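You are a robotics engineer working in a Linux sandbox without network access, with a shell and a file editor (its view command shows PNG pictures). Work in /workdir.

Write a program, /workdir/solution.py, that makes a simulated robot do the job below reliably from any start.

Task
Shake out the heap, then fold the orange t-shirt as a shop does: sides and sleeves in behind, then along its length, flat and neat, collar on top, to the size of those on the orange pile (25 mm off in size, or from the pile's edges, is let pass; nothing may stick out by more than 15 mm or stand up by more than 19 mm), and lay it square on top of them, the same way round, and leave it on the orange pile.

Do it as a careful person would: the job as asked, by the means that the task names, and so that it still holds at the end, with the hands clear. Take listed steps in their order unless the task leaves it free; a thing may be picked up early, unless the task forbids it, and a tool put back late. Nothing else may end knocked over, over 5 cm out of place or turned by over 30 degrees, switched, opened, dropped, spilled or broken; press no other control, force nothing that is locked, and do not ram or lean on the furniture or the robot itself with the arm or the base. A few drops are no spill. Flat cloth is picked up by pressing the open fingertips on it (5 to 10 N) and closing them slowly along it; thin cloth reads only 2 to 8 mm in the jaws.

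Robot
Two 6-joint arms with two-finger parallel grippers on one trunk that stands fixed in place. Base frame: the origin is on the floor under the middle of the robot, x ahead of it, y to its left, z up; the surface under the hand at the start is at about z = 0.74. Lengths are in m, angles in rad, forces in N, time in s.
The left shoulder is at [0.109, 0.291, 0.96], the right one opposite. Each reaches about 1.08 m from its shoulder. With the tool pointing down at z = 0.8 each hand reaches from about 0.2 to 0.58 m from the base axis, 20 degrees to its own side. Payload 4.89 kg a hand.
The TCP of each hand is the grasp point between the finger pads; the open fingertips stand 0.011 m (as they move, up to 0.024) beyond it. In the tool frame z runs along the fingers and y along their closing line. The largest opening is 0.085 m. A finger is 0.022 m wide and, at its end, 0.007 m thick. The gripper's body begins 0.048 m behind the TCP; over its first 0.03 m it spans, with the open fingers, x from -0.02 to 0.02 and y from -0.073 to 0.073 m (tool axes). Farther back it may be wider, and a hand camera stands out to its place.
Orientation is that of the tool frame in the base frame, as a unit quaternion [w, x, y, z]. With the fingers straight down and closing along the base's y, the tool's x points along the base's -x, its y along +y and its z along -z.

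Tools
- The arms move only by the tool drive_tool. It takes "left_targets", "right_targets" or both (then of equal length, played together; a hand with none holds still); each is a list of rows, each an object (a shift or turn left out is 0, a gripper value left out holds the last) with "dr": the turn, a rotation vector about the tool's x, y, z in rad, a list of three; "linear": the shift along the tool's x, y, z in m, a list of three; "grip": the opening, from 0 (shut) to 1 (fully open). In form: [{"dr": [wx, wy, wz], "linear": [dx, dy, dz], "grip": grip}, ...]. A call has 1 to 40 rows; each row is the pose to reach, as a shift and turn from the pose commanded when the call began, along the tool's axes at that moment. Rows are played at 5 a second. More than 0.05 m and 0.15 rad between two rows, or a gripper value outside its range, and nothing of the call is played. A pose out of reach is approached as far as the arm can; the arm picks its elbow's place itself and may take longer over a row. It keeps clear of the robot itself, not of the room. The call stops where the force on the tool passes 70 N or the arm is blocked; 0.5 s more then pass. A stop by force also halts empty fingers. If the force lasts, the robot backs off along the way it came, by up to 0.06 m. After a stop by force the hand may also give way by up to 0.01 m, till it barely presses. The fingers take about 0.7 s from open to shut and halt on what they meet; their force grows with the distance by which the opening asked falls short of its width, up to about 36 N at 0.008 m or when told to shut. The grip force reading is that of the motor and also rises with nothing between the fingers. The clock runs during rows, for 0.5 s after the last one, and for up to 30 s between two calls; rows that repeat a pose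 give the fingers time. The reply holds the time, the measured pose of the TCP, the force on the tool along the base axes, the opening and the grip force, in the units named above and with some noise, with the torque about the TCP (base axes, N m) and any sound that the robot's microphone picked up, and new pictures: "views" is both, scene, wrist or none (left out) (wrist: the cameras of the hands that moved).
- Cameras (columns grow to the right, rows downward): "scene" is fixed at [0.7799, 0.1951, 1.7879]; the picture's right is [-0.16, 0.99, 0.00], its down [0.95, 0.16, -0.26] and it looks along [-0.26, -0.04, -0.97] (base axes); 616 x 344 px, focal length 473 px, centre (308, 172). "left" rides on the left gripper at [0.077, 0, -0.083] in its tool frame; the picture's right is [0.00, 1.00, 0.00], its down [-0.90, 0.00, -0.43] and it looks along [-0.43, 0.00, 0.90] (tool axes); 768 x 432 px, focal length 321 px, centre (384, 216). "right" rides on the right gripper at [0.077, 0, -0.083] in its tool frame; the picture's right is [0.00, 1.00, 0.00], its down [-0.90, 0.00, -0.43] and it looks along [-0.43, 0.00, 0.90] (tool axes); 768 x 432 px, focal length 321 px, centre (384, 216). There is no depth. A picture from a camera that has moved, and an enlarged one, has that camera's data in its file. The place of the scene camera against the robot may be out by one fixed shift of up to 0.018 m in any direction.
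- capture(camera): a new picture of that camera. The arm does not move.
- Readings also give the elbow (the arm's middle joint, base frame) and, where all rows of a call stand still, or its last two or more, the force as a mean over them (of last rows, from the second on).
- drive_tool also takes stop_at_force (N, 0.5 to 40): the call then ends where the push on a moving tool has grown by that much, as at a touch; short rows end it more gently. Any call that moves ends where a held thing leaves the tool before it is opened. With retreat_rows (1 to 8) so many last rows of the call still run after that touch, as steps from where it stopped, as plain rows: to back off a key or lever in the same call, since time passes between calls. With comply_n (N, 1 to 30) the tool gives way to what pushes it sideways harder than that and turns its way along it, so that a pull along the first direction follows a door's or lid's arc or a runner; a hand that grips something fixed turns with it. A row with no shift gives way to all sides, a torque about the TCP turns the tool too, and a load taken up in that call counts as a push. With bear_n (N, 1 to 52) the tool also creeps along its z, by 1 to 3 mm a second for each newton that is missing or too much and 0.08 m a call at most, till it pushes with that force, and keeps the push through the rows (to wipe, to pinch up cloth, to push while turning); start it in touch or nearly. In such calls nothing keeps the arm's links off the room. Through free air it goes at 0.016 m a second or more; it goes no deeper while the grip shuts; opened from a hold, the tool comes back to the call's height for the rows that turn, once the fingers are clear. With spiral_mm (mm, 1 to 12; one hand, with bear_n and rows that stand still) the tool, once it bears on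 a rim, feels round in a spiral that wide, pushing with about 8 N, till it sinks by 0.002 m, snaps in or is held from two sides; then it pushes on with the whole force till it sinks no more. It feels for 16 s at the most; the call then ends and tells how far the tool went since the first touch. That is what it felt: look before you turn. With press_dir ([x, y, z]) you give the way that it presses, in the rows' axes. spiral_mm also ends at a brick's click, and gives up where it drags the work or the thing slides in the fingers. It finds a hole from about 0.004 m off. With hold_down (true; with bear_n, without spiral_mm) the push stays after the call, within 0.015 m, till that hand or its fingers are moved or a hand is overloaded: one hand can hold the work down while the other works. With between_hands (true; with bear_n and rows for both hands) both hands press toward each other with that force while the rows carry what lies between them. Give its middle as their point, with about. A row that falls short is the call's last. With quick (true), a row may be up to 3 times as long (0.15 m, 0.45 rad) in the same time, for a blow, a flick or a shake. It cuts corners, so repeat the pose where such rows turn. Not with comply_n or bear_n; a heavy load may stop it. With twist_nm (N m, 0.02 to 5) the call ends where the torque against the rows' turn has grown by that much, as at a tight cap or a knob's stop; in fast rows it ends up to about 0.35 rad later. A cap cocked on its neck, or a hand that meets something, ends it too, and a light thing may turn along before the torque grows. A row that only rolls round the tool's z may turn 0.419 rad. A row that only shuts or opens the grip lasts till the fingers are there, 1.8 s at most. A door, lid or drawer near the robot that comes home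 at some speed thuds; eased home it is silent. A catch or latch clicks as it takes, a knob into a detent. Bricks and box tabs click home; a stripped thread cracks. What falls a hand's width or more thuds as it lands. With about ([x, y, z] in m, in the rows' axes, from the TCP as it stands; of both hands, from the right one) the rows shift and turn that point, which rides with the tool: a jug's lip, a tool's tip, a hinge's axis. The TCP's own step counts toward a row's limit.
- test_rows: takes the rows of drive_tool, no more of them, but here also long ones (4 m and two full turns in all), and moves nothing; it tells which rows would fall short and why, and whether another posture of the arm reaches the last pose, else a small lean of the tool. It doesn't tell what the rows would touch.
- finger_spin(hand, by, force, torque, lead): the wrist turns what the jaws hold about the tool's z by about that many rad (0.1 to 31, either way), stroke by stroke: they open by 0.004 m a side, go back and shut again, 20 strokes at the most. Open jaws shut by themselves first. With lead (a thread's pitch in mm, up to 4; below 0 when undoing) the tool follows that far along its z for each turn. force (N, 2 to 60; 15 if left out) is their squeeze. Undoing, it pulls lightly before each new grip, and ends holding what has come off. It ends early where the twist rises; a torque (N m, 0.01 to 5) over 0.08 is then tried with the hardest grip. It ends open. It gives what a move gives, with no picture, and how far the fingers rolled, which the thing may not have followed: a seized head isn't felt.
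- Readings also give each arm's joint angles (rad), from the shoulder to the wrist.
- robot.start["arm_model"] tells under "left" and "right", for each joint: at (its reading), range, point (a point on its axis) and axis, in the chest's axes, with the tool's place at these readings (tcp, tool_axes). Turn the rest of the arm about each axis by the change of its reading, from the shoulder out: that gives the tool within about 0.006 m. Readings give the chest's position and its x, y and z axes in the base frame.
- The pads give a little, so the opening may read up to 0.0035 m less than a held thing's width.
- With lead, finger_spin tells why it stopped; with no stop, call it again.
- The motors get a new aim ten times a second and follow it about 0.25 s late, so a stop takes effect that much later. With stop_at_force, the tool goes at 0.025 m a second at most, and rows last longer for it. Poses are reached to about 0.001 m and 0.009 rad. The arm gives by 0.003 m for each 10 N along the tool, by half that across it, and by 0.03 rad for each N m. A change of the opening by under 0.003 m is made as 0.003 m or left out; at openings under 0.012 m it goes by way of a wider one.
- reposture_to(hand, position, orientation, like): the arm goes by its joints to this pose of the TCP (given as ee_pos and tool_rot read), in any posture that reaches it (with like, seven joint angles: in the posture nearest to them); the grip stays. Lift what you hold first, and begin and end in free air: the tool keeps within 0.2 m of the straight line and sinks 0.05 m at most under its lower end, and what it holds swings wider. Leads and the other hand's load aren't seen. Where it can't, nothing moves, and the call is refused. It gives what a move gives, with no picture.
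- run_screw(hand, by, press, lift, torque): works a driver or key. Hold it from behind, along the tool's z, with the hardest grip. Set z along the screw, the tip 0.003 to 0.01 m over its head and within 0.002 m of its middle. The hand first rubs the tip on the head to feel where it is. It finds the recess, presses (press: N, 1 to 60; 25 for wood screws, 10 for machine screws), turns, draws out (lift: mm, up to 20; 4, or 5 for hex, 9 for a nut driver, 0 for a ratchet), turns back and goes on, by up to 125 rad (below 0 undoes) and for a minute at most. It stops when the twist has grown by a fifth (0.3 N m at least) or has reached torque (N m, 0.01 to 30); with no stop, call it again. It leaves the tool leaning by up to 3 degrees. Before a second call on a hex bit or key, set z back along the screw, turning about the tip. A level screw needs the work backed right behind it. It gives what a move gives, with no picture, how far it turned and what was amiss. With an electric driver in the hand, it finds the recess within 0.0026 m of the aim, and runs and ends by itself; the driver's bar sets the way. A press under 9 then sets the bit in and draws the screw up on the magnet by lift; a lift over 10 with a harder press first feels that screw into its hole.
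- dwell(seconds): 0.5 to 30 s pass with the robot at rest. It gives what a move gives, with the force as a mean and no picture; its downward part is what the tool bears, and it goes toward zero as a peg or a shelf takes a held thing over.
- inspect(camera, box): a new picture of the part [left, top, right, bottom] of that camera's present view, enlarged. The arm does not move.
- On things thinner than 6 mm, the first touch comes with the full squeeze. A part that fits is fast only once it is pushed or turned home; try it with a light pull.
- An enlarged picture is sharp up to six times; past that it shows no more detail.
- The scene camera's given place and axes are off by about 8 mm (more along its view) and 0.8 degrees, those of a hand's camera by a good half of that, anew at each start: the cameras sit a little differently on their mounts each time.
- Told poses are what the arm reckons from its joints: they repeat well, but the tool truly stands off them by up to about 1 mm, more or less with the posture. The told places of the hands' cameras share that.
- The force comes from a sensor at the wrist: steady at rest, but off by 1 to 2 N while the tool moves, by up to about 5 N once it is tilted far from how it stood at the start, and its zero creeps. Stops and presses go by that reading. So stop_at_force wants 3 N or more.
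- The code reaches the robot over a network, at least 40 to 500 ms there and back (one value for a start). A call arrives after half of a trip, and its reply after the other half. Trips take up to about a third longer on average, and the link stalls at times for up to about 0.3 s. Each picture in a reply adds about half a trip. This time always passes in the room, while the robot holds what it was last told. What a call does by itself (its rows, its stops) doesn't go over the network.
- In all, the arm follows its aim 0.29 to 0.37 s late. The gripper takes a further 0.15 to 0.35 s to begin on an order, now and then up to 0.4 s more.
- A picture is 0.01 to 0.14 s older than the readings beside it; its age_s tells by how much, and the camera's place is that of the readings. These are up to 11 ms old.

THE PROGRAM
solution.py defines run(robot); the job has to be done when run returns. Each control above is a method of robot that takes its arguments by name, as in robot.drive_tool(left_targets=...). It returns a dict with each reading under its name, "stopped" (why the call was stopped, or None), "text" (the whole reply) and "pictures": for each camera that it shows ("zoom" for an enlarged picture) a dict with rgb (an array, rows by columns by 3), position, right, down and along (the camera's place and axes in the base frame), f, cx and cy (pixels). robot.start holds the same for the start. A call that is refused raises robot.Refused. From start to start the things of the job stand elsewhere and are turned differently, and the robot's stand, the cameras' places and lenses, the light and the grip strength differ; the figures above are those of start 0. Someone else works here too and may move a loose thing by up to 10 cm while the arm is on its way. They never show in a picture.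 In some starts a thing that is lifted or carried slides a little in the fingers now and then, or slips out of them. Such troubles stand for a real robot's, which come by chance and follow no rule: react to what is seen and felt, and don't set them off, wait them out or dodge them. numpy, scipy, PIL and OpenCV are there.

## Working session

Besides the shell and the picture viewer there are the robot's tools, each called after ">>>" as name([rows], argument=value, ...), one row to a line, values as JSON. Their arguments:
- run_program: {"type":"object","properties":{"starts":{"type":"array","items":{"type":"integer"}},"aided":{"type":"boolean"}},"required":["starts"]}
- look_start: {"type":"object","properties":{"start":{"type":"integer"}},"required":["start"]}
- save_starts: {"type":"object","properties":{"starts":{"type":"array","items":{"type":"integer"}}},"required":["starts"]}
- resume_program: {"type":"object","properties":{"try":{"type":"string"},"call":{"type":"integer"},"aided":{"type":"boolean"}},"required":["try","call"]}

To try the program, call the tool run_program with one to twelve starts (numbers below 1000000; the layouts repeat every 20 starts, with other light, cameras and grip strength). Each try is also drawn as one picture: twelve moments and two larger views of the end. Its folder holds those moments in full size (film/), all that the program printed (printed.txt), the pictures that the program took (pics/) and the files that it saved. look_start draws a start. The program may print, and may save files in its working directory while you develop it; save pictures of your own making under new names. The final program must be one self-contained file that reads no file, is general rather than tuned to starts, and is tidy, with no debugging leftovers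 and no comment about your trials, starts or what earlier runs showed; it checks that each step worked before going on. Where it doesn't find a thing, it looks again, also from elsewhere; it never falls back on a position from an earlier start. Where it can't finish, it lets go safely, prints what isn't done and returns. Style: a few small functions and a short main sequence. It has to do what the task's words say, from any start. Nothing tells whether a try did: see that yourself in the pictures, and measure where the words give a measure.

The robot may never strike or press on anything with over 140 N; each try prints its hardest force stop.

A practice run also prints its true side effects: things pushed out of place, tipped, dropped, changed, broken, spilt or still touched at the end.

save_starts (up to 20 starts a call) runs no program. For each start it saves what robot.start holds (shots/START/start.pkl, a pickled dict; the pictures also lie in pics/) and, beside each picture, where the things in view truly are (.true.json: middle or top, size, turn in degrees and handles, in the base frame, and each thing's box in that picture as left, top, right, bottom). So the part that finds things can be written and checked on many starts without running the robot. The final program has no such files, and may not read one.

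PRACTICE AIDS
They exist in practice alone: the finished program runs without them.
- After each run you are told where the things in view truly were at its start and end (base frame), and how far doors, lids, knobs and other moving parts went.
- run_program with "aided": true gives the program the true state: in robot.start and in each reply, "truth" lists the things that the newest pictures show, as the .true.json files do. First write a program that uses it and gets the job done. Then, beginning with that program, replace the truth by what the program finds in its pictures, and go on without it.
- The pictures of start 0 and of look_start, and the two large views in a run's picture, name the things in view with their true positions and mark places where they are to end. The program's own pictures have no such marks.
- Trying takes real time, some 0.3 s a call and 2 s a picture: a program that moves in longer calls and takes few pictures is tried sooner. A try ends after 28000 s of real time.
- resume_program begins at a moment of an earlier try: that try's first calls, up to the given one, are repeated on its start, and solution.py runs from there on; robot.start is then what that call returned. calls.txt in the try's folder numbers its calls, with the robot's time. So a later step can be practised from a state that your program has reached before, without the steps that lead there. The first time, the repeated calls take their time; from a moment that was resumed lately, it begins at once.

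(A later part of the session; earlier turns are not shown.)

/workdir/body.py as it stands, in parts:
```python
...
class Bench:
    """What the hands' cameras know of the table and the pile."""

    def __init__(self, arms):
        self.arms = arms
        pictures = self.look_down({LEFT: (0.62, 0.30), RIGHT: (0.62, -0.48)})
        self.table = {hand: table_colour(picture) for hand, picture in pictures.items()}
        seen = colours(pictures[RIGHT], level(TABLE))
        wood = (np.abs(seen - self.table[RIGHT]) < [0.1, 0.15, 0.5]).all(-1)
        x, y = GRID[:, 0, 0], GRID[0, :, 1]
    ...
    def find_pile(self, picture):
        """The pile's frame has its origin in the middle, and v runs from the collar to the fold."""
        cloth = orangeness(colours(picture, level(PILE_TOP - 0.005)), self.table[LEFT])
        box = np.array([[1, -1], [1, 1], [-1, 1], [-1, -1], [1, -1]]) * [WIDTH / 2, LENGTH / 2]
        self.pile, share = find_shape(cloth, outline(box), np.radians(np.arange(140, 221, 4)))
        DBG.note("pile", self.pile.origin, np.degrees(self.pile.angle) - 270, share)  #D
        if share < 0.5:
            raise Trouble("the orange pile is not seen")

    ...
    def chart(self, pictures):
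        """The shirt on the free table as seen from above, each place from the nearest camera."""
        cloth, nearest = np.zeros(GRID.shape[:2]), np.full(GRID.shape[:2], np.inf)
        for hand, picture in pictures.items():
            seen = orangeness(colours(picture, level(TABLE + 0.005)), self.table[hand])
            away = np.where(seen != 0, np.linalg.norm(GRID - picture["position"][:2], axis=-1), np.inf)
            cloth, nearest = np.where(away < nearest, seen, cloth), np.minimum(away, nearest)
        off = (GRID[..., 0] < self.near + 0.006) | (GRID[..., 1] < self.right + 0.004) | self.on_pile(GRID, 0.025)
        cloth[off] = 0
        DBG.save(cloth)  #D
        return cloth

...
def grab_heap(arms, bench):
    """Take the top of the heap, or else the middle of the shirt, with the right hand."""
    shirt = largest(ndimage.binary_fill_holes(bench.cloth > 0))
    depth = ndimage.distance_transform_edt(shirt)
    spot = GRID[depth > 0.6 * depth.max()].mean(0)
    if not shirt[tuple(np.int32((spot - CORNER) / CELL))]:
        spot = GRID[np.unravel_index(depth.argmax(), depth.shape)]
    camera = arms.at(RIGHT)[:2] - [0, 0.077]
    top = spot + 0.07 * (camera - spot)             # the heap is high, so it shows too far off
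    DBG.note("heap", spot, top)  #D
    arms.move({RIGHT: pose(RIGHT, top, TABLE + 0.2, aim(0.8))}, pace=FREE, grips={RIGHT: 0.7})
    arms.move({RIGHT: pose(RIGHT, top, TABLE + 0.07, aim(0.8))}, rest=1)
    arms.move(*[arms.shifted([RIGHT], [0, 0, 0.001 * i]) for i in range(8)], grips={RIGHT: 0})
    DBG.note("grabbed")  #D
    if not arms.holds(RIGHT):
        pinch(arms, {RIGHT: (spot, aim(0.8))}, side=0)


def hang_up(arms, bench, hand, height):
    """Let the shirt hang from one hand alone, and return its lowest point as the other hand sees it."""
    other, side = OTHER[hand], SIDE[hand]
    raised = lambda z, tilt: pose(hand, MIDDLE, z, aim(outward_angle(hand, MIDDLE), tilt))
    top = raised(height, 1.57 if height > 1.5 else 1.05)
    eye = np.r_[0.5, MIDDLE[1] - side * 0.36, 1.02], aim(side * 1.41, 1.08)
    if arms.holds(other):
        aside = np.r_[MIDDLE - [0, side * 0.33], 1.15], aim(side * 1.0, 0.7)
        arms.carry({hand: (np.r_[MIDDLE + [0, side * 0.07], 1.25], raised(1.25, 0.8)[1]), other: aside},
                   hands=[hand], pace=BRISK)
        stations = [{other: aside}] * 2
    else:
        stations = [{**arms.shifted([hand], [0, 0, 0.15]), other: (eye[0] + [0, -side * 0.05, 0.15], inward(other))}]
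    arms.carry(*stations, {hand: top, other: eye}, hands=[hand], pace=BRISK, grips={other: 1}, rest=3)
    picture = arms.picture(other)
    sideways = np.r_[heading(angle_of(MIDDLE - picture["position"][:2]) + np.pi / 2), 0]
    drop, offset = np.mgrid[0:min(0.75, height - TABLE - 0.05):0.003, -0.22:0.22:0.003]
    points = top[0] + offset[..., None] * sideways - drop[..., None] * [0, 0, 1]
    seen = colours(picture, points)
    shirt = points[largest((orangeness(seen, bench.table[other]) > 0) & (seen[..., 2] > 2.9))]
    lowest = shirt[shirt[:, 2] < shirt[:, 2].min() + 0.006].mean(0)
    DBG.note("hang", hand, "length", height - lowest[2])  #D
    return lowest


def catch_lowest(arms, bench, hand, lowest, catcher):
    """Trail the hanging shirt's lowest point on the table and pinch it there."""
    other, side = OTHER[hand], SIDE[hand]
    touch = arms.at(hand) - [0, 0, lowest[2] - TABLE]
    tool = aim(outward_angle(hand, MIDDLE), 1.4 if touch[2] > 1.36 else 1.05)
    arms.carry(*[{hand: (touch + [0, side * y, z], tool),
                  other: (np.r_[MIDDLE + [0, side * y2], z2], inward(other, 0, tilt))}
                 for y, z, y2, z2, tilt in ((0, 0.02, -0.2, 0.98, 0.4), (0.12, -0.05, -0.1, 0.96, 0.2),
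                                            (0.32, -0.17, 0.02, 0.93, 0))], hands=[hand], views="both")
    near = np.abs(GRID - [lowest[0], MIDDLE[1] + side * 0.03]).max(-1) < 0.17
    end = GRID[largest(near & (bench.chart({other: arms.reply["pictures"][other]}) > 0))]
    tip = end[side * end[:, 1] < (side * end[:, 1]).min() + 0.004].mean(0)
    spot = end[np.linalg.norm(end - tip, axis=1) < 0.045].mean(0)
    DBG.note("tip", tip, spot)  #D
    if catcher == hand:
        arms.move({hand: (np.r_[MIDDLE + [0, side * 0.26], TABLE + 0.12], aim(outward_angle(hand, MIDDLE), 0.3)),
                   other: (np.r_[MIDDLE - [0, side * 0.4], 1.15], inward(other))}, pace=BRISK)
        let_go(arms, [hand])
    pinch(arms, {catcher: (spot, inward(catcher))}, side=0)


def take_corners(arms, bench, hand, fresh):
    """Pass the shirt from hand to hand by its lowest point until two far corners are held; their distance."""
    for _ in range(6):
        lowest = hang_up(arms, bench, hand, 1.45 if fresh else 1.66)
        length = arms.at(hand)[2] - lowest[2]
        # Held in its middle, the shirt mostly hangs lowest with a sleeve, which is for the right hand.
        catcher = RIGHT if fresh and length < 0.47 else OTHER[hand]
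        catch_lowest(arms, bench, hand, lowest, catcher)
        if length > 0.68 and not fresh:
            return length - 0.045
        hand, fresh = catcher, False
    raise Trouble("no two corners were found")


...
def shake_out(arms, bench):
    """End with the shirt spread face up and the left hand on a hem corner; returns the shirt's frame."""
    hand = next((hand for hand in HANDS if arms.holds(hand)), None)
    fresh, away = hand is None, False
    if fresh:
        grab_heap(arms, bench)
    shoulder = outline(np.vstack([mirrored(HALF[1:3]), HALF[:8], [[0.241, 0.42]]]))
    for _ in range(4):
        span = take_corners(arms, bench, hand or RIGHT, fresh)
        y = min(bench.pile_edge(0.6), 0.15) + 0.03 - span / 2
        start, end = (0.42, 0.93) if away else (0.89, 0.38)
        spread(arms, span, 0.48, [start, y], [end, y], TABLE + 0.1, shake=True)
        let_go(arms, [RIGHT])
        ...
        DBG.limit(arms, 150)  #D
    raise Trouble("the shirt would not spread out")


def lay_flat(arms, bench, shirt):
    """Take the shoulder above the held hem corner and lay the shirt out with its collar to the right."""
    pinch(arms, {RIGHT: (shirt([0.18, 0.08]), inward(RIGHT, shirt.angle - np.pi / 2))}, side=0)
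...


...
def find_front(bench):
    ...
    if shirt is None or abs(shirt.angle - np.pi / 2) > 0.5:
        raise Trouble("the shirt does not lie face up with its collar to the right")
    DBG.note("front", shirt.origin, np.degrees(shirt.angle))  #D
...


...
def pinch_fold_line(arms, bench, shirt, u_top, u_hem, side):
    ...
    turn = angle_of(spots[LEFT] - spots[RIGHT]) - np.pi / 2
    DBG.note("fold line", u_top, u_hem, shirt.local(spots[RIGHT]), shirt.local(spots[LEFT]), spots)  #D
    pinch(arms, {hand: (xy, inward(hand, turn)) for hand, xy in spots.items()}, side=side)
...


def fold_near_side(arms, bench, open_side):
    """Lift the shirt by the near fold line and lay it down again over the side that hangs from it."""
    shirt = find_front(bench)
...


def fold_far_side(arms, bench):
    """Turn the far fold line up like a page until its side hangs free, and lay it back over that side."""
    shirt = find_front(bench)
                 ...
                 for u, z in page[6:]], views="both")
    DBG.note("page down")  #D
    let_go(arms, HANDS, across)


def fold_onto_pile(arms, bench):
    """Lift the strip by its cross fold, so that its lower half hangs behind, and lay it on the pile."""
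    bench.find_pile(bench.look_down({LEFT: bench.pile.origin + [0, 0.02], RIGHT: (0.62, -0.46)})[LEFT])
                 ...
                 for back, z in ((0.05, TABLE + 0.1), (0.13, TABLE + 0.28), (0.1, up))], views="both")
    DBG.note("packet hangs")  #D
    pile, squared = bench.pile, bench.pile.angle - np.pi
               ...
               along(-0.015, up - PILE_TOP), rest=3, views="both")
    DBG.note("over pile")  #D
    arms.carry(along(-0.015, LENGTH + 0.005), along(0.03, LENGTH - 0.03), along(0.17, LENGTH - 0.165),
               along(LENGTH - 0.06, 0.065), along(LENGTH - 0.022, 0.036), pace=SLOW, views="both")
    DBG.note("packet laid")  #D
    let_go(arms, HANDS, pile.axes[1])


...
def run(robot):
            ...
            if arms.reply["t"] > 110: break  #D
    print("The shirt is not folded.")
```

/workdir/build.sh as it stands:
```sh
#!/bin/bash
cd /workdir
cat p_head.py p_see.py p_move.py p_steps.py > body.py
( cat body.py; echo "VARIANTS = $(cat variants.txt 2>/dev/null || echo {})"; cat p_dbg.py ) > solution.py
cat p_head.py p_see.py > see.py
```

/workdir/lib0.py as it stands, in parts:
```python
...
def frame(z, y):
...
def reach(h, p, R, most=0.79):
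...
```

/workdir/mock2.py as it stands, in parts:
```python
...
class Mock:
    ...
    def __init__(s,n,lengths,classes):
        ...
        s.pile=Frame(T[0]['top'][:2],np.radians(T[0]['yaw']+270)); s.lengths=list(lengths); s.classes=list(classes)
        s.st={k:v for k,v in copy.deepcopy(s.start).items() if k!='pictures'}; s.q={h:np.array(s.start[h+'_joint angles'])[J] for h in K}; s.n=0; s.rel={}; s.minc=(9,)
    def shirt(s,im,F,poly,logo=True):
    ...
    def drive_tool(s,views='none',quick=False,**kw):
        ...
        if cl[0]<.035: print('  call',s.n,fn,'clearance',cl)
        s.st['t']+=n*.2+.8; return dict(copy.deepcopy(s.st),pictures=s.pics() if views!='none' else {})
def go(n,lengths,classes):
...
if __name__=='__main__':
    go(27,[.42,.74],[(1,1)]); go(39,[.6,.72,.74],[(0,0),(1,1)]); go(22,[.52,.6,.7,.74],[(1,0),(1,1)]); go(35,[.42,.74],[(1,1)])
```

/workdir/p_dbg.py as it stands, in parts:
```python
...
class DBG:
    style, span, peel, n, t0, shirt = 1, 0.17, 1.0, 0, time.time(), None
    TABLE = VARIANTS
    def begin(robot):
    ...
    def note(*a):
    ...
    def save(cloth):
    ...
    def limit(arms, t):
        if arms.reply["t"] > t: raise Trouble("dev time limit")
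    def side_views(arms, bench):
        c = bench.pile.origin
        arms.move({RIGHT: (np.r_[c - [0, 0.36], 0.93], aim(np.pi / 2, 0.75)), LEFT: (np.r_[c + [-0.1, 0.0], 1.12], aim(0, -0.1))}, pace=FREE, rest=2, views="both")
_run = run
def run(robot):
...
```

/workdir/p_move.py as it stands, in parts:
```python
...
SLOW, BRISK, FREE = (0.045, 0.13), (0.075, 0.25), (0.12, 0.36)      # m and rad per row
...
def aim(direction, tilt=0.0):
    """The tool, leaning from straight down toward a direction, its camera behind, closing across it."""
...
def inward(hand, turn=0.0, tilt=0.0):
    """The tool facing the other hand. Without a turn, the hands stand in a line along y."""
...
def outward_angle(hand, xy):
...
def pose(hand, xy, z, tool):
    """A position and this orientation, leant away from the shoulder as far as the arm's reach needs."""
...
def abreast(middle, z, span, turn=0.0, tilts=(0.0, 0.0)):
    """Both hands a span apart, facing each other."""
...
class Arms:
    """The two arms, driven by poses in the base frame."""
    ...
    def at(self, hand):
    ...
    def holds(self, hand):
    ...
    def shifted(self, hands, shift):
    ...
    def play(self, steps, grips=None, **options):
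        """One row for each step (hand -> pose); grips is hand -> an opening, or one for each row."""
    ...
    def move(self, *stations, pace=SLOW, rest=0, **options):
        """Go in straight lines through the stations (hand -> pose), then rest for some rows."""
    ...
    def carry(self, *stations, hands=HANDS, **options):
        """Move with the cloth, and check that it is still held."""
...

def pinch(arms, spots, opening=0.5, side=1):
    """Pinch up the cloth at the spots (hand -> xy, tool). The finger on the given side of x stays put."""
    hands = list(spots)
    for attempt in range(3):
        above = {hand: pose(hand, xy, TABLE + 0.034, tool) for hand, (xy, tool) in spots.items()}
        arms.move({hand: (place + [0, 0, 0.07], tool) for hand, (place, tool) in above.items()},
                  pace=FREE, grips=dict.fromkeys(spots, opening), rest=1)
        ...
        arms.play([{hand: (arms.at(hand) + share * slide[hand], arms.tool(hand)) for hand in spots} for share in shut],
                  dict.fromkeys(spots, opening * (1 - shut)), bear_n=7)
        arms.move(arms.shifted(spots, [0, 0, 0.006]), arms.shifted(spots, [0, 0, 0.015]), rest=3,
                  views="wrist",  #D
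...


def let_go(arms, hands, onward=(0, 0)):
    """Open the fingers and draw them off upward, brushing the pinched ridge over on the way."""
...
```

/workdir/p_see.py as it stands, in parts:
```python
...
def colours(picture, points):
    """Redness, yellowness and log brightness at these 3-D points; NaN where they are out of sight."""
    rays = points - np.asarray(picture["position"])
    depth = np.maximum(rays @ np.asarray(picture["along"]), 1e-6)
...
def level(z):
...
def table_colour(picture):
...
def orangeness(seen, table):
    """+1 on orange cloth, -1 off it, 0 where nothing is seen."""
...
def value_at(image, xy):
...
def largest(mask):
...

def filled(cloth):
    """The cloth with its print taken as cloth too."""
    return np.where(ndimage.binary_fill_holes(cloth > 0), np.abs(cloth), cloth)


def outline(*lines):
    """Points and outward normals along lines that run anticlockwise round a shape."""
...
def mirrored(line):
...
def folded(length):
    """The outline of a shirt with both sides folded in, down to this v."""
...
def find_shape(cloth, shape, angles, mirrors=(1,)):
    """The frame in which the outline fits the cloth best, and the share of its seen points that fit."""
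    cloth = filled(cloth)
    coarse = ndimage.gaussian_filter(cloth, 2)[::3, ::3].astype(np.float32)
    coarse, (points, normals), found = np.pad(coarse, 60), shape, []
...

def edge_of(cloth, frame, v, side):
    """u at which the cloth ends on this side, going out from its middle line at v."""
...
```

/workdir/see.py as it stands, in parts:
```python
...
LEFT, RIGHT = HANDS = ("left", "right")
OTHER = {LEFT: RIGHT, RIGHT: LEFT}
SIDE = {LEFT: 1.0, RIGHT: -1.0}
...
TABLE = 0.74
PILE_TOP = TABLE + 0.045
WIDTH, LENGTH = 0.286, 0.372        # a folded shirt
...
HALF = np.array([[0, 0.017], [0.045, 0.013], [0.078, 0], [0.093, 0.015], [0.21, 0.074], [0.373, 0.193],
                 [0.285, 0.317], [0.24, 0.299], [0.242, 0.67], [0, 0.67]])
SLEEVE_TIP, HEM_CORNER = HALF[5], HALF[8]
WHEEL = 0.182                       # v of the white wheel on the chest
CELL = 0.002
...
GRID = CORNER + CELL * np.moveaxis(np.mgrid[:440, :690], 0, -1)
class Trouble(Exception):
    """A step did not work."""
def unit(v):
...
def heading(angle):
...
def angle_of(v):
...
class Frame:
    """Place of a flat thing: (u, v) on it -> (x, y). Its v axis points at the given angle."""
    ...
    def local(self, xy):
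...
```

View /workdir/v/a.png

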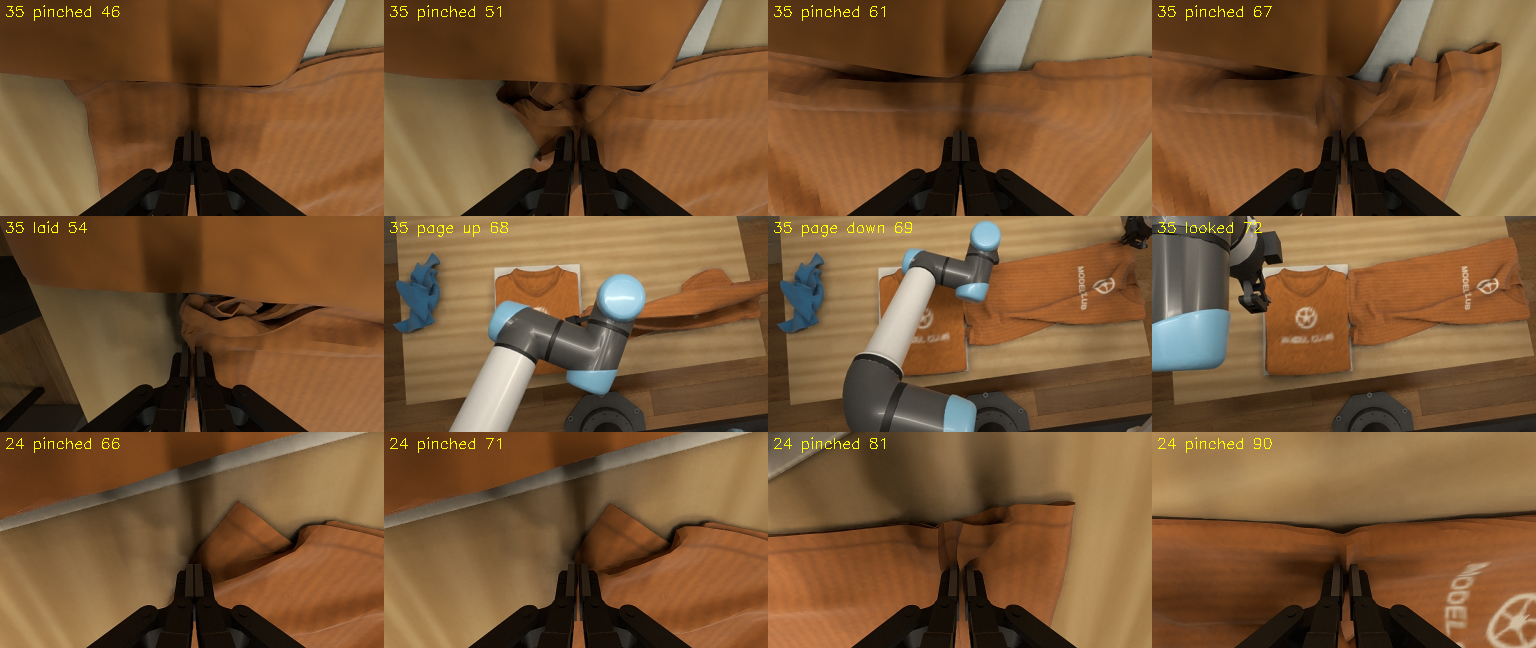

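```bash
cd /workdir; python - <<'E'
s=open('p_see.py').read()
a=s.index('def edge_of')
s=s[:a]+'''def reach(cloth, start, way):
    """How far the cloth goes on from start along this unit vector; NaN if it runs out of sight."""
    steps = np.arange(0, 0.4, 0.001)
    lanes = start + steps[:, None, None] * way + np.linspace(-0.01, 0.01, 5)[:, None] * [way[1], -way[0]]
    profile = value_at(cloth, lanes).mean(1)
    end = np.argmax(profile <= 0)
    return steps[end] if profile[end:end + 8].min() < -0.5 else np.nan


def side_line(cloth, frame, side, first, last):
    """u of the cloth's edge on this side, as a straight function of v."""
    vs = np.arange(first, last, 0.02)
    us = side * np.array([reach(cloth, frame([0, v]), side * frame.axes[0]) for v in vs])
    seen = np.isfinite(us)
    DBG.note("side", side, np.int32(1000 * us[seen]).tolist())  #D
    if seen.sum() < 3:
        raise Trouble("the shirt's side is not seen")
    return np.poly1d(np.polyfit(vs[seen], us[seen], 1))


def find_print(white):
    """The shirt's frame from the wheel and the line of text on its chest; None if they don't show."""
    blobs = ndimage.binary_fill_holes(ndimage.binary_closing(white, iterations=3))
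    depth = CELL * ndimage.distance_transform_edt(blobs)
    if depth.max() < 0.018:
        return None
    wheel = GRID[blobs & within(GRID[np.unravel_index(depth.argmax(), depth.shape)], 0.052)].mean(0)
    text = GRID[white & within(wheel, 0.13) & ~within(wheel, 0.052)]
    if len(text) < 80:
        return None
    across = np.linalg.eigh(np.cov(text.T))[1][:, 0]
    across *= np.sign(across @ (text.mean(0) - wheel))
    return Frame(wheel - WHEEL * across, angle_of(across))
'''
s=s.replace('''def filled(cloth):
    """The cloth with its print taken as cloth too."""
    return np.where(ndimage.binary_fill_holes(cloth > 0), np.abs(cloth), cloth)
''','''def within(xy, radius):
    return np.linalg.norm(GRID - xy, axis=-1) < radius


def cloth_and_print(orange):
    """The whole cloth (+1, -1 or 0 as above), and where it is printed on."""
    whole = ndimage.binary_fill_holes(orange > 0)
    return np.where(whole, 1, orange), whole & (orange < 0)
''')
s=s.replace("    cloth = filled(cloth)\n","")
open('p_see.py','w').write(s)

s=open('p_move.py').read()
s=s.replace('''def pinch(arms, spots, opening=0.5, side=1):
    """Pinch up the cloth at the spots (hand -> xy, tool). The finger on the given side of x stays put."""
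    hands = list(spots)
    for attempt in range(3):
        above = {hand: pose(hand, xy, TABLE + 0.034, tool) for hand, (xy, tool) in spots.items()}
''','''def pinch(arms, spots, opening=0.5, side=0):
    """Pinch up the cloth at the spots (hand -> point, tool). The finger on the given side of x stays put."""
    for attempt in range(3):
        above = {hand: pose(hand, point, point[2] + 0.034, tool) for hand, (point, tool) in spots.items()}
''')
s=s.replace("dict.fromkeys(spots, opening * (1 - shut)), bear_n=7)","dict.fromkeys(spots, np.maximum(opening * (1 - shut), DBG.ajar)), bear_n=7)")
s=s.replace("arms.move(arms.shifted(spots, [0, 0, 0.006]), arms.shifted(spots, [0, 0, 0.015]), rest=3,","arms.move(*[arms.shifted(spots, [0, 0, z]) for z in (0.001, 0.002, 0.003, 0.006, 0.015)], rest=2,")
s=s.replace('''def let_go(''','''def tauten(arms, step=0.005):
    """Draw the hands apart until the cloth between them is taut."""
    way, pulls = unit(arms.at(LEFT) - arms.at(RIGHT)), []
    for i in range(12):
        arms.carry({hand: (arms.at(hand) + SIDE[hand] * way * min(i, 1) * step / 2, arms.tool(hand)) for hand in HANDS},
                   rest=3)
        pulls.append(np.subtract(arms.reply["right_mean force"], arms.reply["left_mean force"]) @ way / 2)
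        if pulls[-1] - min(pulls) > DBG.pull:
            break
    DBG.note("taut", arms.span(), np.round(np.array(pulls) - min(pulls), 1).tolist())  #D


def let_go(''')
open('p_move.py','w').write(s)
E
cat > p_steps.py <<'E'

# ---------------------------------------------------------------- the work place

class Bench:
    """What the hands' cameras know of the table and the pile."""

    def __init__(self, arms):
        self.arms = arms
        pictures = self.look_down({LEFT: (0.6, 0.42), RIGHT: (0.62, -0.48)})
        self.table = {hand: table_colour(picture) for hand, picture in pictures.items()}
        seen = colours(pictures[RIGHT], level(TABLE))
        wood = (np.abs(seen - self.table[RIGHT]) < [0.1, 0.15, 0.5]).all(-1)
        x, y = GRID[:, 0, 0], GRID[0, :, 1]
        self.near = x[np.argmax(wood[:, (y > -0.48) & (y < -0.3)].mean(1) > 0.5)]
        self.right = y[np.argmax(wood[(x > 0.45) & (x < 0.95)].mean(0) > 0.5)]
        self.find_pile(pictures[LEFT])
        self.cloth, self.white = self.chart({RIGHT: pictures[RIGHT]})
        DBG.note("bench", self.near, self.right)  #D

    def look_down(self, places):
        self.arms.move({hand: (np.r_[xy, 1.25], inward(hand)) for hand, xy in places.items()},
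                       pace=FREE, grips=dict.fromkeys(places, 1), rest=2, views="both")
        DBG.note("looked")  #D
        return {hand: self.arms.reply["pictures"][hand] for hand in places}

    def find_pile(self, picture):
        """The pile's frame has its origin in the middle, and v runs from the collar to the fold."""
        cloth, _ = cloth_and_print(orangeness(colours(picture, level(PILE_TOP - 0.005)), self.table[LEFT]))
        top, share = find_shape(cloth, folded(LENGTH), np.radians(np.arange(140, 221, 4)))
        self.pile = Frame(top([0, LENGTH / 2 + 0.005]), top.angle)
        DBG.note("pile", self.pile.origin, np.degrees(self.pile.angle) - 270, share)  #D
        if share < 0.4:
            raise Trouble("the orange pile is not seen")

    def pile_edge(self, x):
        """y of the right edge of the pile's board, taken on to this x."""
        corner = self.pile([-WIDTH / 2 - 0.015, 0])
        return corner[1] + (x - corner[0]) * np.tan(self.pile.angle)

    def on_pile(self, xy, margin):
        return (np.abs(self.pile.local(xy)) < [WIDTH / 2 + margin, LENGTH / 2 + margin]).all(-1)

    def ground(self, xy):
        return np.r_[xy, PILE_TOP if self.on_pile(xy, 0.015) else TABLE]

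    def room(self):
        """Where to fold: x of the near fold and y of the collar. If room is short, the hem goes well onto the pile."""
        x = self.near + 0.1
        y = min(self.pile_edge(x), self.pile_edge(x + WIDTH)) - HEM_CORNER[1] + 0.003
        if y > self.right - 0.03:
            return x, min(y, self.right + 0.02)
        x = self.pile([0.02 - WIDTH / 2, 0.075 - LENGTH / 2])[0] - WIDTH
        return x, max(self.pile_edge(0.6) - 0.58, self.pile_edge(x + WIDTH) - 0.58, self.right + 0.01)

    def chart(self, pictures):
        """The shirt on the free table as seen from above, each place from the nearest camera."""
        orange, nearest = np.zeros(GRID.shape[:2]), np.full(GRID.shape[:2], np.inf)
        for hand, picture in pictures.items():
            seen = orangeness(colours(picture, level(TABLE + 0.005)), self.table[hand])
            away = np.where(seen != 0, np.linalg.norm(GRID - picture["position"][:2], axis=-1), np.inf)
            orange, nearest = np.where(away < nearest, seen, orange), np.minimum(away, nearest)
        orange[(GRID[..., 0] < self.near + 0.006) | (GRID[..., 1] < self.right + 0.004) | self.on_pile(GRID, 0.025)] = 0
        DBG.save(orange)  #D
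        return cloth_and_print(orange)

    def survey(self, places=None):
        self.cloth, self.white = self.chart(self.look_down(places or {LEFT: (0.62, 0.09), RIGHT: (0.62, -0.46)}))


# ---------------------------------------------------------------- shaking out

MIDDLE = np.array([0.56, -0.12])    # where the shirt is hung up


def grab_heap(arms, bench):
    """Take the top of the heap, or else the middle of the shirt, with the right hand."""
    shirt = largest(bench.cloth > 0)
    depth = ndimage.distance_transform_edt(shirt)
    spot = GRID[depth > 0.6 * depth.max()].mean(0)
    if value_at(bench.cloth, [spot]) < 0.5:
        spot = GRID[np.unravel_index(depth.argmax(), depth.shape)]
    camera = arms.at(RIGHT)[:2] - [0, 0.077]
    top = spot + 0.07 * (camera - spot)             # the heap is high, so it shows too far off
    DBG.note("heap", spot, top)  #D
    arms.move({RIGHT: pose(RIGHT, top, TABLE + 0.2, aim(0.8))}, pace=FREE, grips={RIGHT: 0.7})
    arms.move({RIGHT: pose(RIGHT, top, TABLE + 0.07, aim(0.8))}, rest=1)
    arms.move(*[arms.shifted([RIGHT], [0, 0, 0.001 * i]) for i in range(8)], grips={RIGHT: 0})
    DBG.note("grabbed")  #D
    if not arms.holds(RIGHT):
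        pinch(arms, {RIGHT: (bench.ground(spot), aim(0.8))})


def hang_up(arms, bench, hand, height):
    """Let the shirt hang from one hand alone, and return its lowest point as the other hand sees it."""
    other, side = OTHER[hand], SIDE[hand]
    raised = lambda z, tilt: pose(hand, MIDDLE, z, aim(outward_angle(hand, MIDDLE), tilt))
    top = raised(height, 1.57 if height > 1.5 else 1.05)
    eye = np.r_[0.5, MIDDLE[1] - side * 0.36, 1.02], aim(side * 1.41, 1.08)
    if arms.holds(other):
        aside = np.r_[MIDDLE - [0, side * 0.33], 1.15], aim(side * 1.0, 0.7)
        arms.carry({hand: (np.r_[MIDDLE + [0, side * 0.07], 1.25], raised(1.25, 0.8)[1]), other: aside},
                   hands=[hand], pace=BRISK)
        stations = [{other: aside}] * 3
    else:
        stations = [{**arms.shifted([hand], [0, 0, 0.15]), other: (eye[0] + [0, -side * 0.05, 0.15], inward(other))}]
    arms.carry(*stations, {hand: top, other: eye}, hands=[hand], pace=BRISK, grips={other: 1}, rest=3)
    picture = arms.picture(other)
    sideways = np.r_[heading(angle_of(MIDDLE - picture["position"][:2]) + np.pi / 2), 0]
    drop, offset = np.mgrid[0:min(0.75, height - TABLE - 0.05):0.003, -0.22:0.22:0.003]
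    points = top[0] + offset[..., None] * sideways - drop[..., None] * [0, 0, 1]
    seen = colours(picture, points)
    shirt = points[largest((orangeness(seen, bench.table[other]) > 0) & (seen[..., 2] > 2.9))]
    lowest = shirt[shirt[:, 2] < shirt[:, 2].min() + 0.006].mean(0)
    DBG.note("hang", hand, "length", height - lowest[2])  #D
    return lowest


def catch_lowest(arms, bench, hand, lowest, catcher):
    """Trail the hanging shirt's lowest point on the table and pinch it there."""
    other, side = OTHER[hand], SIDE[hand]
    touch = arms.at(hand) - [0, 0, lowest[2] - TABLE]
    tool = aim(outward_angle(hand, MIDDLE), 1.4 if touch[2] > 1.36 else 1.05)
    arms.carry(*[{hand: (touch + [0, side * y, z], tool),
                  other: (np.r_[MIDDLE + [0, side * y2], z2], inward(other, 0, tilt))}
                 for y, z, y2, z2, tilt in ((0, 0.02, -0.2, 0.98, 0.4), (0.12, -0.05, -0.1, 0.96, 0.2),
                                            (0.32, -0.17, 0.02, 0.93, 0))], hands=[hand], views="both")
    cloth, _ = bench.chart({other: arms.reply["pictures"][other]})
    end = GRID[largest((cloth > 0) & (np.abs(GRID - [lowest[0], MIDDLE[1] + side * 0.03]).max(-1) < 0.17))]
    tip = end[side * end[:, 1] < (side * end[:, 1]).min() + 0.004].mean(0)
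    spot = end[np.linalg.norm(end - tip, axis=1) < 0.045].mean(0)
    DBG.note("tip", tip, spot)  #D
    if catcher == hand:
        arms.move({hand: (np.r_[MIDDLE + [0, side * 0.26], TABLE + 0.12], aim(outward_angle(hand, MIDDLE), 0.3)),
                   other: (np.r_[MIDDLE - [0, side * 0.4], 1.15], inward(other))}, pace=BRISK)
        let_go(arms, [hand])
    pinch(arms, {catcher: (bench.ground(spot), inward(catcher))})


def take_corners(arms, bench, hand, fresh):
    """Pass the shirt from hand to hand by its lowest point until two far corners are held; their distance."""
    for _ in range(6):
        lowest = hang_up(arms, bench, hand, 1.45 if fresh else 1.66)
        length = arms.at(hand)[2] - lowest[2]
        # Held in its middle, the shirt mostly hangs lowest with a sleeve, which is for the right hand.
        catcher = RIGHT if fresh and length < 0.47 else OTHER[hand]
        catch_lowest(arms, bench, hand, lowest, catcher)
        if length > 0.68 and not fresh:
            return length - 0.045
        hand, fresh = catcher, False
    raise Trouble("no two corners were found")


def hang_between(arms, span, hang, y, turn=0.0):
    """Lift the shirt clear of the table between the hands, the right one at y."""
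    lifted = max(arms.at(LEFT)[2], arms.at(RIGHT)[2], TABLE + 0.2)
    middle = [np.clip((arms.at(LEFT)[0] + arms.at(RIGHT)[0]) / 2, 0.5, 0.75), y + span / 2]
    arms.carry({hand: pose(hand, arms.at(hand), lifted, inward(hand, turn)) for hand in HANDS},
               abreast(middle, TABLE + hang + 0.04, span, turn), pace=BRISK, views="both")
    DBG.note("hanging")  #D


def draw_out(arms, bench, hang, start, end, y, height, turn=0.0):
    """Touch down with the hanging shirt at x = start, and draw it out till the hands are at x = end and this height."""
    span, way = arms.span(), np.sign(end - start)
    last = abreast([end, y + span / 2], 0, span, turn)
    steps = {hand: [0, 0, PILE_TOP - TABLE if bench.on_pile(place[:2], 0.035) else 0] for hand, (place, _) in last.items()}

    def station(x, z):
        both = abreast([x, y + span / 2], TABLE + z, span, turn)
        return {hand: (place + steps[hand], tool) for hand, (place, tool) in both.items()}

    arms.carry(station(start, hang + 0.04), station(start, hang + 0.01), pace=BRISK)
    slope = min(1, (abs(end - start) - 0.05) / (hang - 0.06))
    arms.carry(*[station(start + way * (0.03 + slope * drop), max(height, hang - 0.02 - drop))
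                 for drop in np.linspace(0, hang - 0.08, 4)], station(end, height), views="both")
    DBG.note("laid")  #D


def shake_out(arms, bench):
    """End with the shirt spread face up and the left hand on a hem corner; returns the shirt's frame."""
    hand = next((hand for hand in HANDS if arms.holds(hand)), None)
    fresh, away = hand is None, False
    if fresh:
        grab_heap(arms, bench)
    shoulder = outline(np.vstack([mirrored(HALF[1:3]), HALF[:8], [[0.241, 0.42]]]))
    for _ in range(4):
        span = take_corners(arms, bench, hand or RIGHT, fresh)
        y = min(bench.pile_edge(0.6), 0.15) + 0.03 - span
        hang_between(arms, span, 0.48, y)
        arms.play([arms.shifted(HANDS, [x, 0, 0]) for x in (0.09, 0.09, -0.04, -0.04, 0.09, 0.09, 0, 0)], quick=True)
        draw_out(arms, bench, 0.48, *((0.42, 0.93) if away else (0.89, 0.38)), y, 0.08)
        let_go(arms, [RIGHT])
        bench.survey({RIGHT: (0.66, -0.38)})
        shirt, share = find_shape(bench.cloth, shoulder, np.radians(np.arange(0, 360, 4)), mirrors=(1, -1))
        face_up = np.sum(bench.white & within(shirt([0, WHEEL]), 0.06)) > 40
        DBG.note("diag", share, np.degrees(shirt.angle), shirt.mirror, face_up, shirt(HEM_CORNER))  #D
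        hand, fresh, away = LEFT, False, False
        if share > 0.55:
            if face_up and np.linalg.norm(shirt(HEM_CORNER) - arms.at(LEFT)[:2]) < 0.2:
                return shirt
            # Begin again from the free sleeve. Which sleeve it is tells which way the front will face.
            pinch(arms, {RIGHT: (bench.ground(shirt([0.33, 0.203])), aim(0))})
            hand, away = RIGHT, (shirt.mirror > 0) == face_up
        DBG.limit(arms, 125)  #D
    raise Trouble("the shirt would not spread out")


def lay_flat(arms, bench, shirt):
    """Take the shoulder above the held hem corner and lay the shirt out with its collar to the right."""
    pinch(arms, {RIGHT: (bench.ground(shirt([0.18, 0.085])), inward(RIGHT, shirt.angle - np.pi / 2))})
    y, turn = bench.room()[1] + 0.085, -0.1 * shirt.mirror
    hang_between(arms, np.clip(arms.span(), 0.52, 0.56), 0.56, y, turn)
    tauten(arms, 0.008)
    draw_out(arms, bench, 0.56, *((0.40, 0.925) if shirt.mirror > 0 else (0.99, 0.465)), y, 0.05, turn)
    let_go(arms, HANDS)


# ---------------------------------------------------------------- folding

SHOULDER_V, HEM_V = 0.07, 0.635     # where the side folds are pinched
TOP_WIDTH, HEM_WIDTH = 0.28, 0.27


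def find_front(bench):
    bench.survey()
    shirt = find_print(bench.white)
    if shirt is None or abs(shirt.angle - np.pi / 2) > 0.5:
        raise Trouble("the shirt does not lie face up with its collar to the right")
    DBG.note("front", shirt.origin, np.degrees(shirt.angle))  #D
    return shirt


def pinch_fold_line(arms, bench, shirt, u_top, u_hem, side):
    """Pinch the shirt a little way in from its shoulder and from its hem."""
    top, hem = shirt([u_top, SHOULDER_V]), shirt([u_hem, HEM_V])
    way = unit(hem - top)
    top = top + way * np.nan_to_num(0.13 - reach(bench.cloth, top + 0.1 * way, -way))
    top = top + way * max(0, bench.right + 0.022 - top[1])
    hem = hem + way * np.fmin(0, reach(bench.cloth, hem - 0.1 * way, way) - 0.135)
    DBG.note("fold line", u_top, u_hem, shirt.local(top), shirt.local(hem), top, hem, bench.ground(hem)[2])  #D
    pinch(arms, {hand: (bench.ground(xy), inward(hand, angle_of(way) - np.pi / 2))
                 for hand, xy in ((LEFT, hem), (RIGHT, top))}, side=side)


def fold_near_side(arms, bench, open_side):
    """Lift the shirt by the near fold line and lay it down again over the side that hangs from it."""
    shirt = find_front(bench)
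    middle = side_line(bench.cloth, shirt, open_side, 0.38, 0.59)(HEM_V) - open_side * HEM_CORNER[0]
    pinch_fold_line(arms, bench, shirt, -TOP_WIDTH / 2, middle - HEM_WIDTH / 2, side=1)
    x, y = bench.room() + np.array([0.015, SHOULDER_V])
    hang_between(arms, arms.span(), 0.525, y)
    tauten(arms)
    draw_out(arms, bench, 0.525, x + 0.5, x, y, 0.032)
    let_go(arms, HANDS, [-1, 0])


def fold_far_side(arms, bench):
    """Turn the far fold line up like a page until its side hangs free, and lay it back over that side."""
    shirt = find_front(bench)
    near = side_line(bench.cloth, shirt, -1, 0.08, 0.59)
    pinch_fold_line(arms, bench, shirt, near(SHOULDER_V) + TOP_WIDTH, near(HEM_V) + HEM_WIDTH, side=-1)
    tauten(arms)
    held = arms.shifted(HANDS, 0)
    across = heading(angle_of(arms.at(LEFT) - arms.at(RIGHT)) - np.pi / 2)
    page = lambda *path: [{hand: pose(hand, place[:2] + u * across, place[2] + z, tool)
                           for hand, (place, tool) in held.items()} for u, z in path]
    arms.carry(*page((0, 0.03), (-0.04, 0.115), (-0.115, 0.185), (-0.2, 0.225)), rest=1, views="both")
    DBG.note("page up")  #D
    arms.carry(*page((-0.195, 0.195), (-0.015, 0.01), (DBG.over, -0.008)), views="both")
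    DBG.note("page down")  #D
    let_go(arms, HANDS, across)


def fold_onto_pile(arms, bench):
    """Lift the strip by its cross fold, so that its lower half hangs behind, and lay it on the pile."""
    DBG.stereo(arms, RIGHT, [0.6, -0.25], TABLE, "strip views")  #D
    shirt = find_front(bench)
    near, far = (side_line(bench.cloth, shirt, side, 0.08, 0.59) for side in (-1, 1))
    axis = (near + far) / 2
    middle, way = shirt([axis(LENGTH), LENGTH + 0.004]), unit(shirt([axis(1), 1]) - shirt([axis(0), 0]))
    DBG.note("strip", (far - near)([0.07, 0.372, 0.635]), axis(WHEEL), np.degrees(angle_of(way)))  #D
    span, turn, tilts = DBG.span, angle_of(way) - np.pi, (0.1, 0.28)
    hands = abreast(middle, TABLE, span, turn, tilts)
    pinch(arms, {hand: (hands[hand][0], inward(hand, turn, tilt)) for hand, tilt in zip(HANDS, tilts)})
    arms.carry(arms.shifted(HANDS, [0, 0, 0.02]))
    tauten(arms, 0.003)
    span, middle, up = arms.span(), (arms.at(LEFT) + arms.at(RIGHT))[:2] / 2, PILE_TOP + LENGTH + 0.04
    arms.carry(*[abreast(middle - back * way, z, span, turn, tilts)
                 for back, z in ((0.03, TABLE + 0.12), (0.11, TABLE + 0.28), (0.1, up))], views="both")
    DBG.note("packet hangs")  #D
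    pile, squared = bench.pile, bench.pile.angle - np.pi
    along = lambda v, z: abreast(pile([0, v - LENGTH / 2]), PILE_TOP + z, span, squared, tilts)
    arms.carry(abreast((middle + pile([0, -0.2])) / 2, up, span, (turn + squared) / 2, tilts),
               along(-0.01, up - PILE_TOP), rest=3, views="both")
    DBG.note("over pile")  #D
    arms.carry(along(-0.01, LENGTH + 0.005), along(0.035, LENGTH - 0.03), along(0.175, LENGTH - 0.165),
               along(LENGTH - 0.055, 0.065), along(LENGTH - 0.016, 0.036), pace=SLOW, views="both")
    DBG.note("packet laid")  #D
    let_go(arms, HANDS, pile.axes[1])


def check_pile(arms, bench):
    DBG.finish(arms, bench)  #D


def run(robot):
    arms = Arms(robot)
    DBG.begin(robot)  #D
    bench = Bench(arms)
    for attempt in range(3):
        try:
            if attempt and not any(map(arms.holds, HANDS)):
                bench.survey()
            shirt = shake_out(arms, bench)
            lay_flat(arms, bench, shirt)
            fold_near_side(arms, bench, -shirt.mirror)
            fold_far_side(arms, bench)
            fold_onto_pile(arms, bench)
            check_pile(arms, bench)
            return
        except (Trouble, robot.Refused) as trouble:
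            DBG.note("TROUBLE", repr(trouble))  #D
            if arms.reply["t"] > 70: break  #D
    print("The shirt is not folded.")


E
python - <<'E'
s=open('/workdir/p_dbg.py').read()
s=s.replace("style, span, peel, n, t0, shirt = 1, 0.17, 1.0, 0, time.time(), None","style, span, pull, ajar, over, exp, n, t0 = 1, 0.13, 2.5, 0.0, 0.008, 0, 0, time.time()")
a=s.index("    def side_views"); b=s.index("_run = run")
s=s[:a]+'''    def stereo(arms, hand, c, z, name):
        for dx, dy in ((-.06, 0), (0, .06), (.06, 0), (0, -.06)):
            arms.move({hand: (np.r_[c[0] + dx, c[1] + dy + SIDE[hand] * 0.02, z + 0.3], inward(hand))}, pace=FREE, grips={hand: 1}, rest=2, views="wrist")
            DBG.note(name)
    def views(arms, bench, name):
        c = bench.pile.origin
        bench.look_down({LEFT: c + [0, 0.1], RIGHT: (0.62, -0.3)}); DBG.note(name)
        DBG.stereo(arms, LEFT, c, PILE_TOP, name + " views")
        arms.move({RIGHT: (np.r_[c - [0, 0.36], 0.84], aim(np.pi / 2, 1.1))}, pace=FREE, rest=2, views="wrist"); DBG.note(name + " side")
        arms.move({RIGHT: (np.r_[c - [0, 0.36], 1.05], inward(RIGHT))}, pace=FREE)
    def finish(arms, bench):
        DBG.views(arms, bench, "final")
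        pile = bench.pile
        along = lambda v, z, span: abreast(pile([0, v - LENGTH / 2]), PILE_TOP + z, span, pile.angle - np.pi, (0.1, 0.28))
        arms.move(along(0.2, 0.2, 0.3), along(0.2, 0.12, 0.13), pace=FREE, grips=dict.fromkeys(HANDS, 0))
        if DBG.exp == 0:
            for v, span in ((LENGTH - 0.025, 0.13), (LENGTH - 0.025, 0.22), (0.2, 0.13), (0.1, 0.13)):
                arms.move(along(v, 0.08, span), along(v, 0.045, span))
                arms.move(arms.shifted(HANDS, 0), rest=3, bear_n=8)
                arms.move(arms.shifted(HANDS, [0, 0, 0.05]))
        else:
            for v in (0.26, 0.13):
                arms.move(along(v, 0.08, 0.13), along(v, 0.045, 0.13))
                z = 0.045
                arms.play([along(v, z, 0.13)] * 3 + [along(v, z, 0.13 + 0.008 * i) for i in range(1, 5)], bear_n=3)
                arms.move(arms.shifted(HANDS, [0, 0, 0.05]))
        arms.move(arms.shifted(HANDS, [0, 0, 0.1]))
        DBG.views(arms, bench, "after")
'''+s[b:]
open('/workdir/p_dbg.py','w').write(s)
s=open('/workdir/mock2.py').read()
s=s.replace("        s.st['t']+=n*.2+.8;","        s.pull=getattr(s,'pull',0)+1 if 'tauten' in fn else 0; w=unit(np.subtract(s.st['left_ee_pos'],s.st['right_ee_pos'])); s.st['left_mean force']=-w*s.pull; s.st['right_mean force']=w*s.pull\n        s.st['t']+=n*.2+.8;")
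s=s.replace("go(35,[.42,.74],[(1,1)])","go(35,[.42,.74],[(1,1)]); go(18,[.42,.74],[(1,1)])")
open('/workdir/mock2.py','w').write(s)
E
./build.sh; python mock2.py -v 2>&1 | cut -c1-200; rm -f chart*.png
```

```text
  call 20 shake_out>draw_out left short 0.066 dq 0.46 [0.89 0.18 1.24] [ 0.1   0.94  0.03  1.36  1.49 -1.45]
  call 21 shake_out>draw_out left short 0.006 dq 0.42 [0.38 0.18 0.86] [ 0.3   0.    2.36  2.36  1.57 -1.27]
  call 70 fold_onto_pile>pinch clearance (np.float64(0.034), 'w2', 'w2')
  call 71 fold_onto_pile>pinch clearance (np.float64(0.034), 'w2', 'w2')
  call 72 fold_onto_pile clearance (np.float64(0.034), 'w2', 'w2')
  call 73 fold_onto_pile>tauten clearance (np.float64(0.034), 'w2', 'w2')
27 t 225 calls 109
# pile [0.577 0.345] -84.175 0.786
# bench 0.35 -0.532
# diag 1.0 142.272 1 True [0.37  0.225]
# front [ 0.715 -0.512] 90.528
# fold line -0.14 -0.14 [-0.14   0.068] [-0.14   0.635] [ 0.574 -0.445] [0.569 0.122] 0.74
# front [ 0.584 -0.512] 89.996
# fold line 0.141 0.131 [0.141 0.068] [0.131 0.635] [ 0.726 -0.444] [0.716 0.123] 0.74
# strip views
# strip views
# strip views
# strip views
# front [ 0.598 -0.523] 91.556
# strip [0.277 0.277 0.277] -0.0 90.959
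# final
# final views
# final views
# final views
# final views
# final side

  call 35 shake_out>hang_between right short 0.000 dq 0.74 [ 0.56 -0.61  1.26] [-0.62  0.1   1.16  1.26  1.57 -2.19]
  call 50 lay_flat>draw_out left short 0.043 dq 0.34 [0.97 0.16 1.32] [ 0.1   0.98  0.03  1.84  1.43 -1.3 ]
  call 51 lay_flat>draw_out left short 0.022 dq 0.32 [0.44 0.16 0.84] [ 0.3   0.2   2.24  2.44  1.57 -1.17]
  call 63 fold_near_side>draw_out left short 0.076 dq 0.38 [0.96 0.15 1.3 ] [ 0.11  0.98  0.03  1.78  1.44 -1.4 ]
  call 64 fold_near_side>draw_out left short 0.034 dq 0.28 [0.46 0.15 0.82] [ 0.31  0.28  2.19  2.48  1.57 -1.26]
39 t 267 calls 126
# pile [0.585 0.203] -71.944 0.762
# bench 0.35 -0.532
# diag 1.0 217.806 -1 False [ 0.371 -0.65 ]
# diag 1.0 37.707 -1 True [0.94  0.117]
# front [ 0.671 -0.496] 88.568
# fold line -0.14 -0.138 [-0.14   0.074] [-0.138  0.635] [ 0.533 -0.418] [0.55  0.142] 0.785
# front [ 0.578 -0.496] 90.018
# fold line 0.142 0.132 [0.142 0.07 ] [0.132 0.635] [ 0.72  -0.426] [0.709 0.139] 0.785
# strip views
# strip views
# strip views
# strip views
# front [ 0.591 -0.506] 91.503
# strip [0.277 0.278 0.278] 0.0 91.157
# final
# final views
# final views
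# final views
# final views
# final side

  call 25 shake_out>hang_between right short 0.000 dq 0.75 [ 0.56 -0.48  1.26] [-0.38  0.02  1.25  1.27  1.57 -1.95]
  call 27 shake_out>draw_out left short 0.096 dq 0.42 [0.89 0.17 1.21] [ 0.12  0.97  0.03  1.33  1.49 -1.43]
  call 28 shake_out>draw_out left short 0.051 dq 0.38 [0.38 0.17 0.87] [ 0.34  0.02  2.34  2.36  1.57 -1.23]
  call 42 shake_out>hang_between right short 0.000 dq 0.74 [ 0.56 -0.52  1.26] [-0.46  0.04  1.23  1.27  1.57 -2.03]
  call 44 shake_out>draw_out left short 0.096 dq 0.42 [0.89 0.17 1.21] [ 0.12  0.97  0.03  1.33  1.49 -1.43]
  call 45 shake_out>draw_out left short 0.051 dq 0.38 [0.38 0.17 0.87] [ 0.34  0.02  2.34  2.36  1.57 -1.23]
  call 70 fold_near_side>draw_out left short 0.042 dq 0.39 [0.97 0.1  1.28] [ 0.16  1.03  0.03  1.89  1.43 -1.34]
  call 71 fold_near_side>draw_out left short 0.013 dq 0.38 [0.46 0.1  0.82] [ 0.41  0.35  2.09  2.44  1.57 -1.16]
22 t 285 calls 133
# pile [0.581 0.293] -81.96 0.786
# bench 0.35 -0.532
# diag 1.0 142.217 1 False [0.371 0.231]
# diag 1.0 142.158 1 True [0.371 0.211]
# front [ 0.716 -0.552] 90.94
# fold line -0.14 -0.137 [-0.14   0.068] [-0.137  0.635] [ 0.575 -0.486] [0.569 0.081] 0.74
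# front [ 0.584 -0.552] 89.985
# fold line 0.141 0.131 [0.141 0.069] [0.131 0.635] [ 0.726 -0.483] [0.715 0.083] 0.74
# strip views
# strip views
# strip views
# strip views
# front [ 0.595 -0.562] 90.965
# strip [0.277 0.277 0.277] 0.0 91.126
# final
# final views
# final views
# final views
# final views
# final side

  call 20 shake_out>draw_out left short 0.085 dq 0.39 [0.89 0.09 1.22] [ 0.21  0.99  0.03  1.46  1.48 -1.34]
  call 21 shake_out>draw_out left short 0.038 dq 0.32 [0.38 0.09 0.86] [ 0.51  0.14  2.2   2.34  1.57 -1.06]
  call 46 fold_near_side>draw_out left short 0.070 dq 0.30 [0.92 0.13 1.3 ] [ 0.15  0.94  0.03  1.62  1.46 -1.38]
  call 47 fold_near_side>draw_out left short 0.067 dq 0.25 [0.42 0.13 0.82] [ 0.39  0.25  2.25  2.5   1.57 -1.18]
35 t 224 calls 109
# pile [0.587 0.216] -94.957 0.725
# bench 0.35 -0.532
# diag 1.0 142.215 1 True [0.371 0.133]
# front [ 0.716 -0.522] 90.946
# fold line -0.14 -0.136 [-0.14   0.069] [-0.136  0.635] [ 0.575 -0.455] [0.57  0.111] 0.785
# front [ 0.537 -0.522] 90.02
# fold line 0.141 0.131 [0.141 0.069] [0.131 0.635] [ 0.678 -0.453] [0.668 0.113] 0.785
# strip views
# strip views
# strip views
# strip views
# front [ 0.55  -0.531] 91.774
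# strip [0.277 0.277 0.277] 0.0 91.005
# final
# final views
# final views
# final views
# final views
# final side

  call 20 shake_out>draw_out left short 0.076 dq 0.43 [0.89 0.14 1.23] [ 0.14  0.96  0.03  1.39  1.49 -1.41]
  call 21 shake_out>draw_out left short 0.024 dq 0.38 [0.38 0.14 0.86] [ 0.39  0.06  2.3   2.36  1.57 -1.18]
  call 46 fold_near_side>draw_out left short 0.104 dq 0.27 [0.9  0.19 1.26] [ 0.09  0.94  0.03  1.42  1.47 -1.45]
  call 47 fold_near_side>draw_out left short 0.038 dq 0.36 [0.4  0.19 0.82] [ 0.27  0.15  2.38  2.53  1.57 -1.3 ]
18 t 223 calls 109
# pile [0.586 0.278] -101.119 0.783
# bench 0.35 -0.532
# diag 1.0 142.223 1 True [0.371 0.188]
# front [ 0.717 -0.466] 91.091
# fold line -0.14 -0.135 [-0.14   0.069] [-0.135  0.635] [ 0.575 -0.399] [0.569 0.167] 0.785
# front [ 0.521 -0.466] 90.0
# fold line 0.141 0.132 [0.141 0.068] [0.132 0.635] [ 0.662 -0.398] [0.652 0.169] 0.785
# strip views
# strip views
# strip views
# strip views
# front [ 0.532 -0.478] 90.981
# strip [0.277 0.277 0.277] 0.0 90.981
# final
# final views
# final views
# final views
# final views
# final side
```

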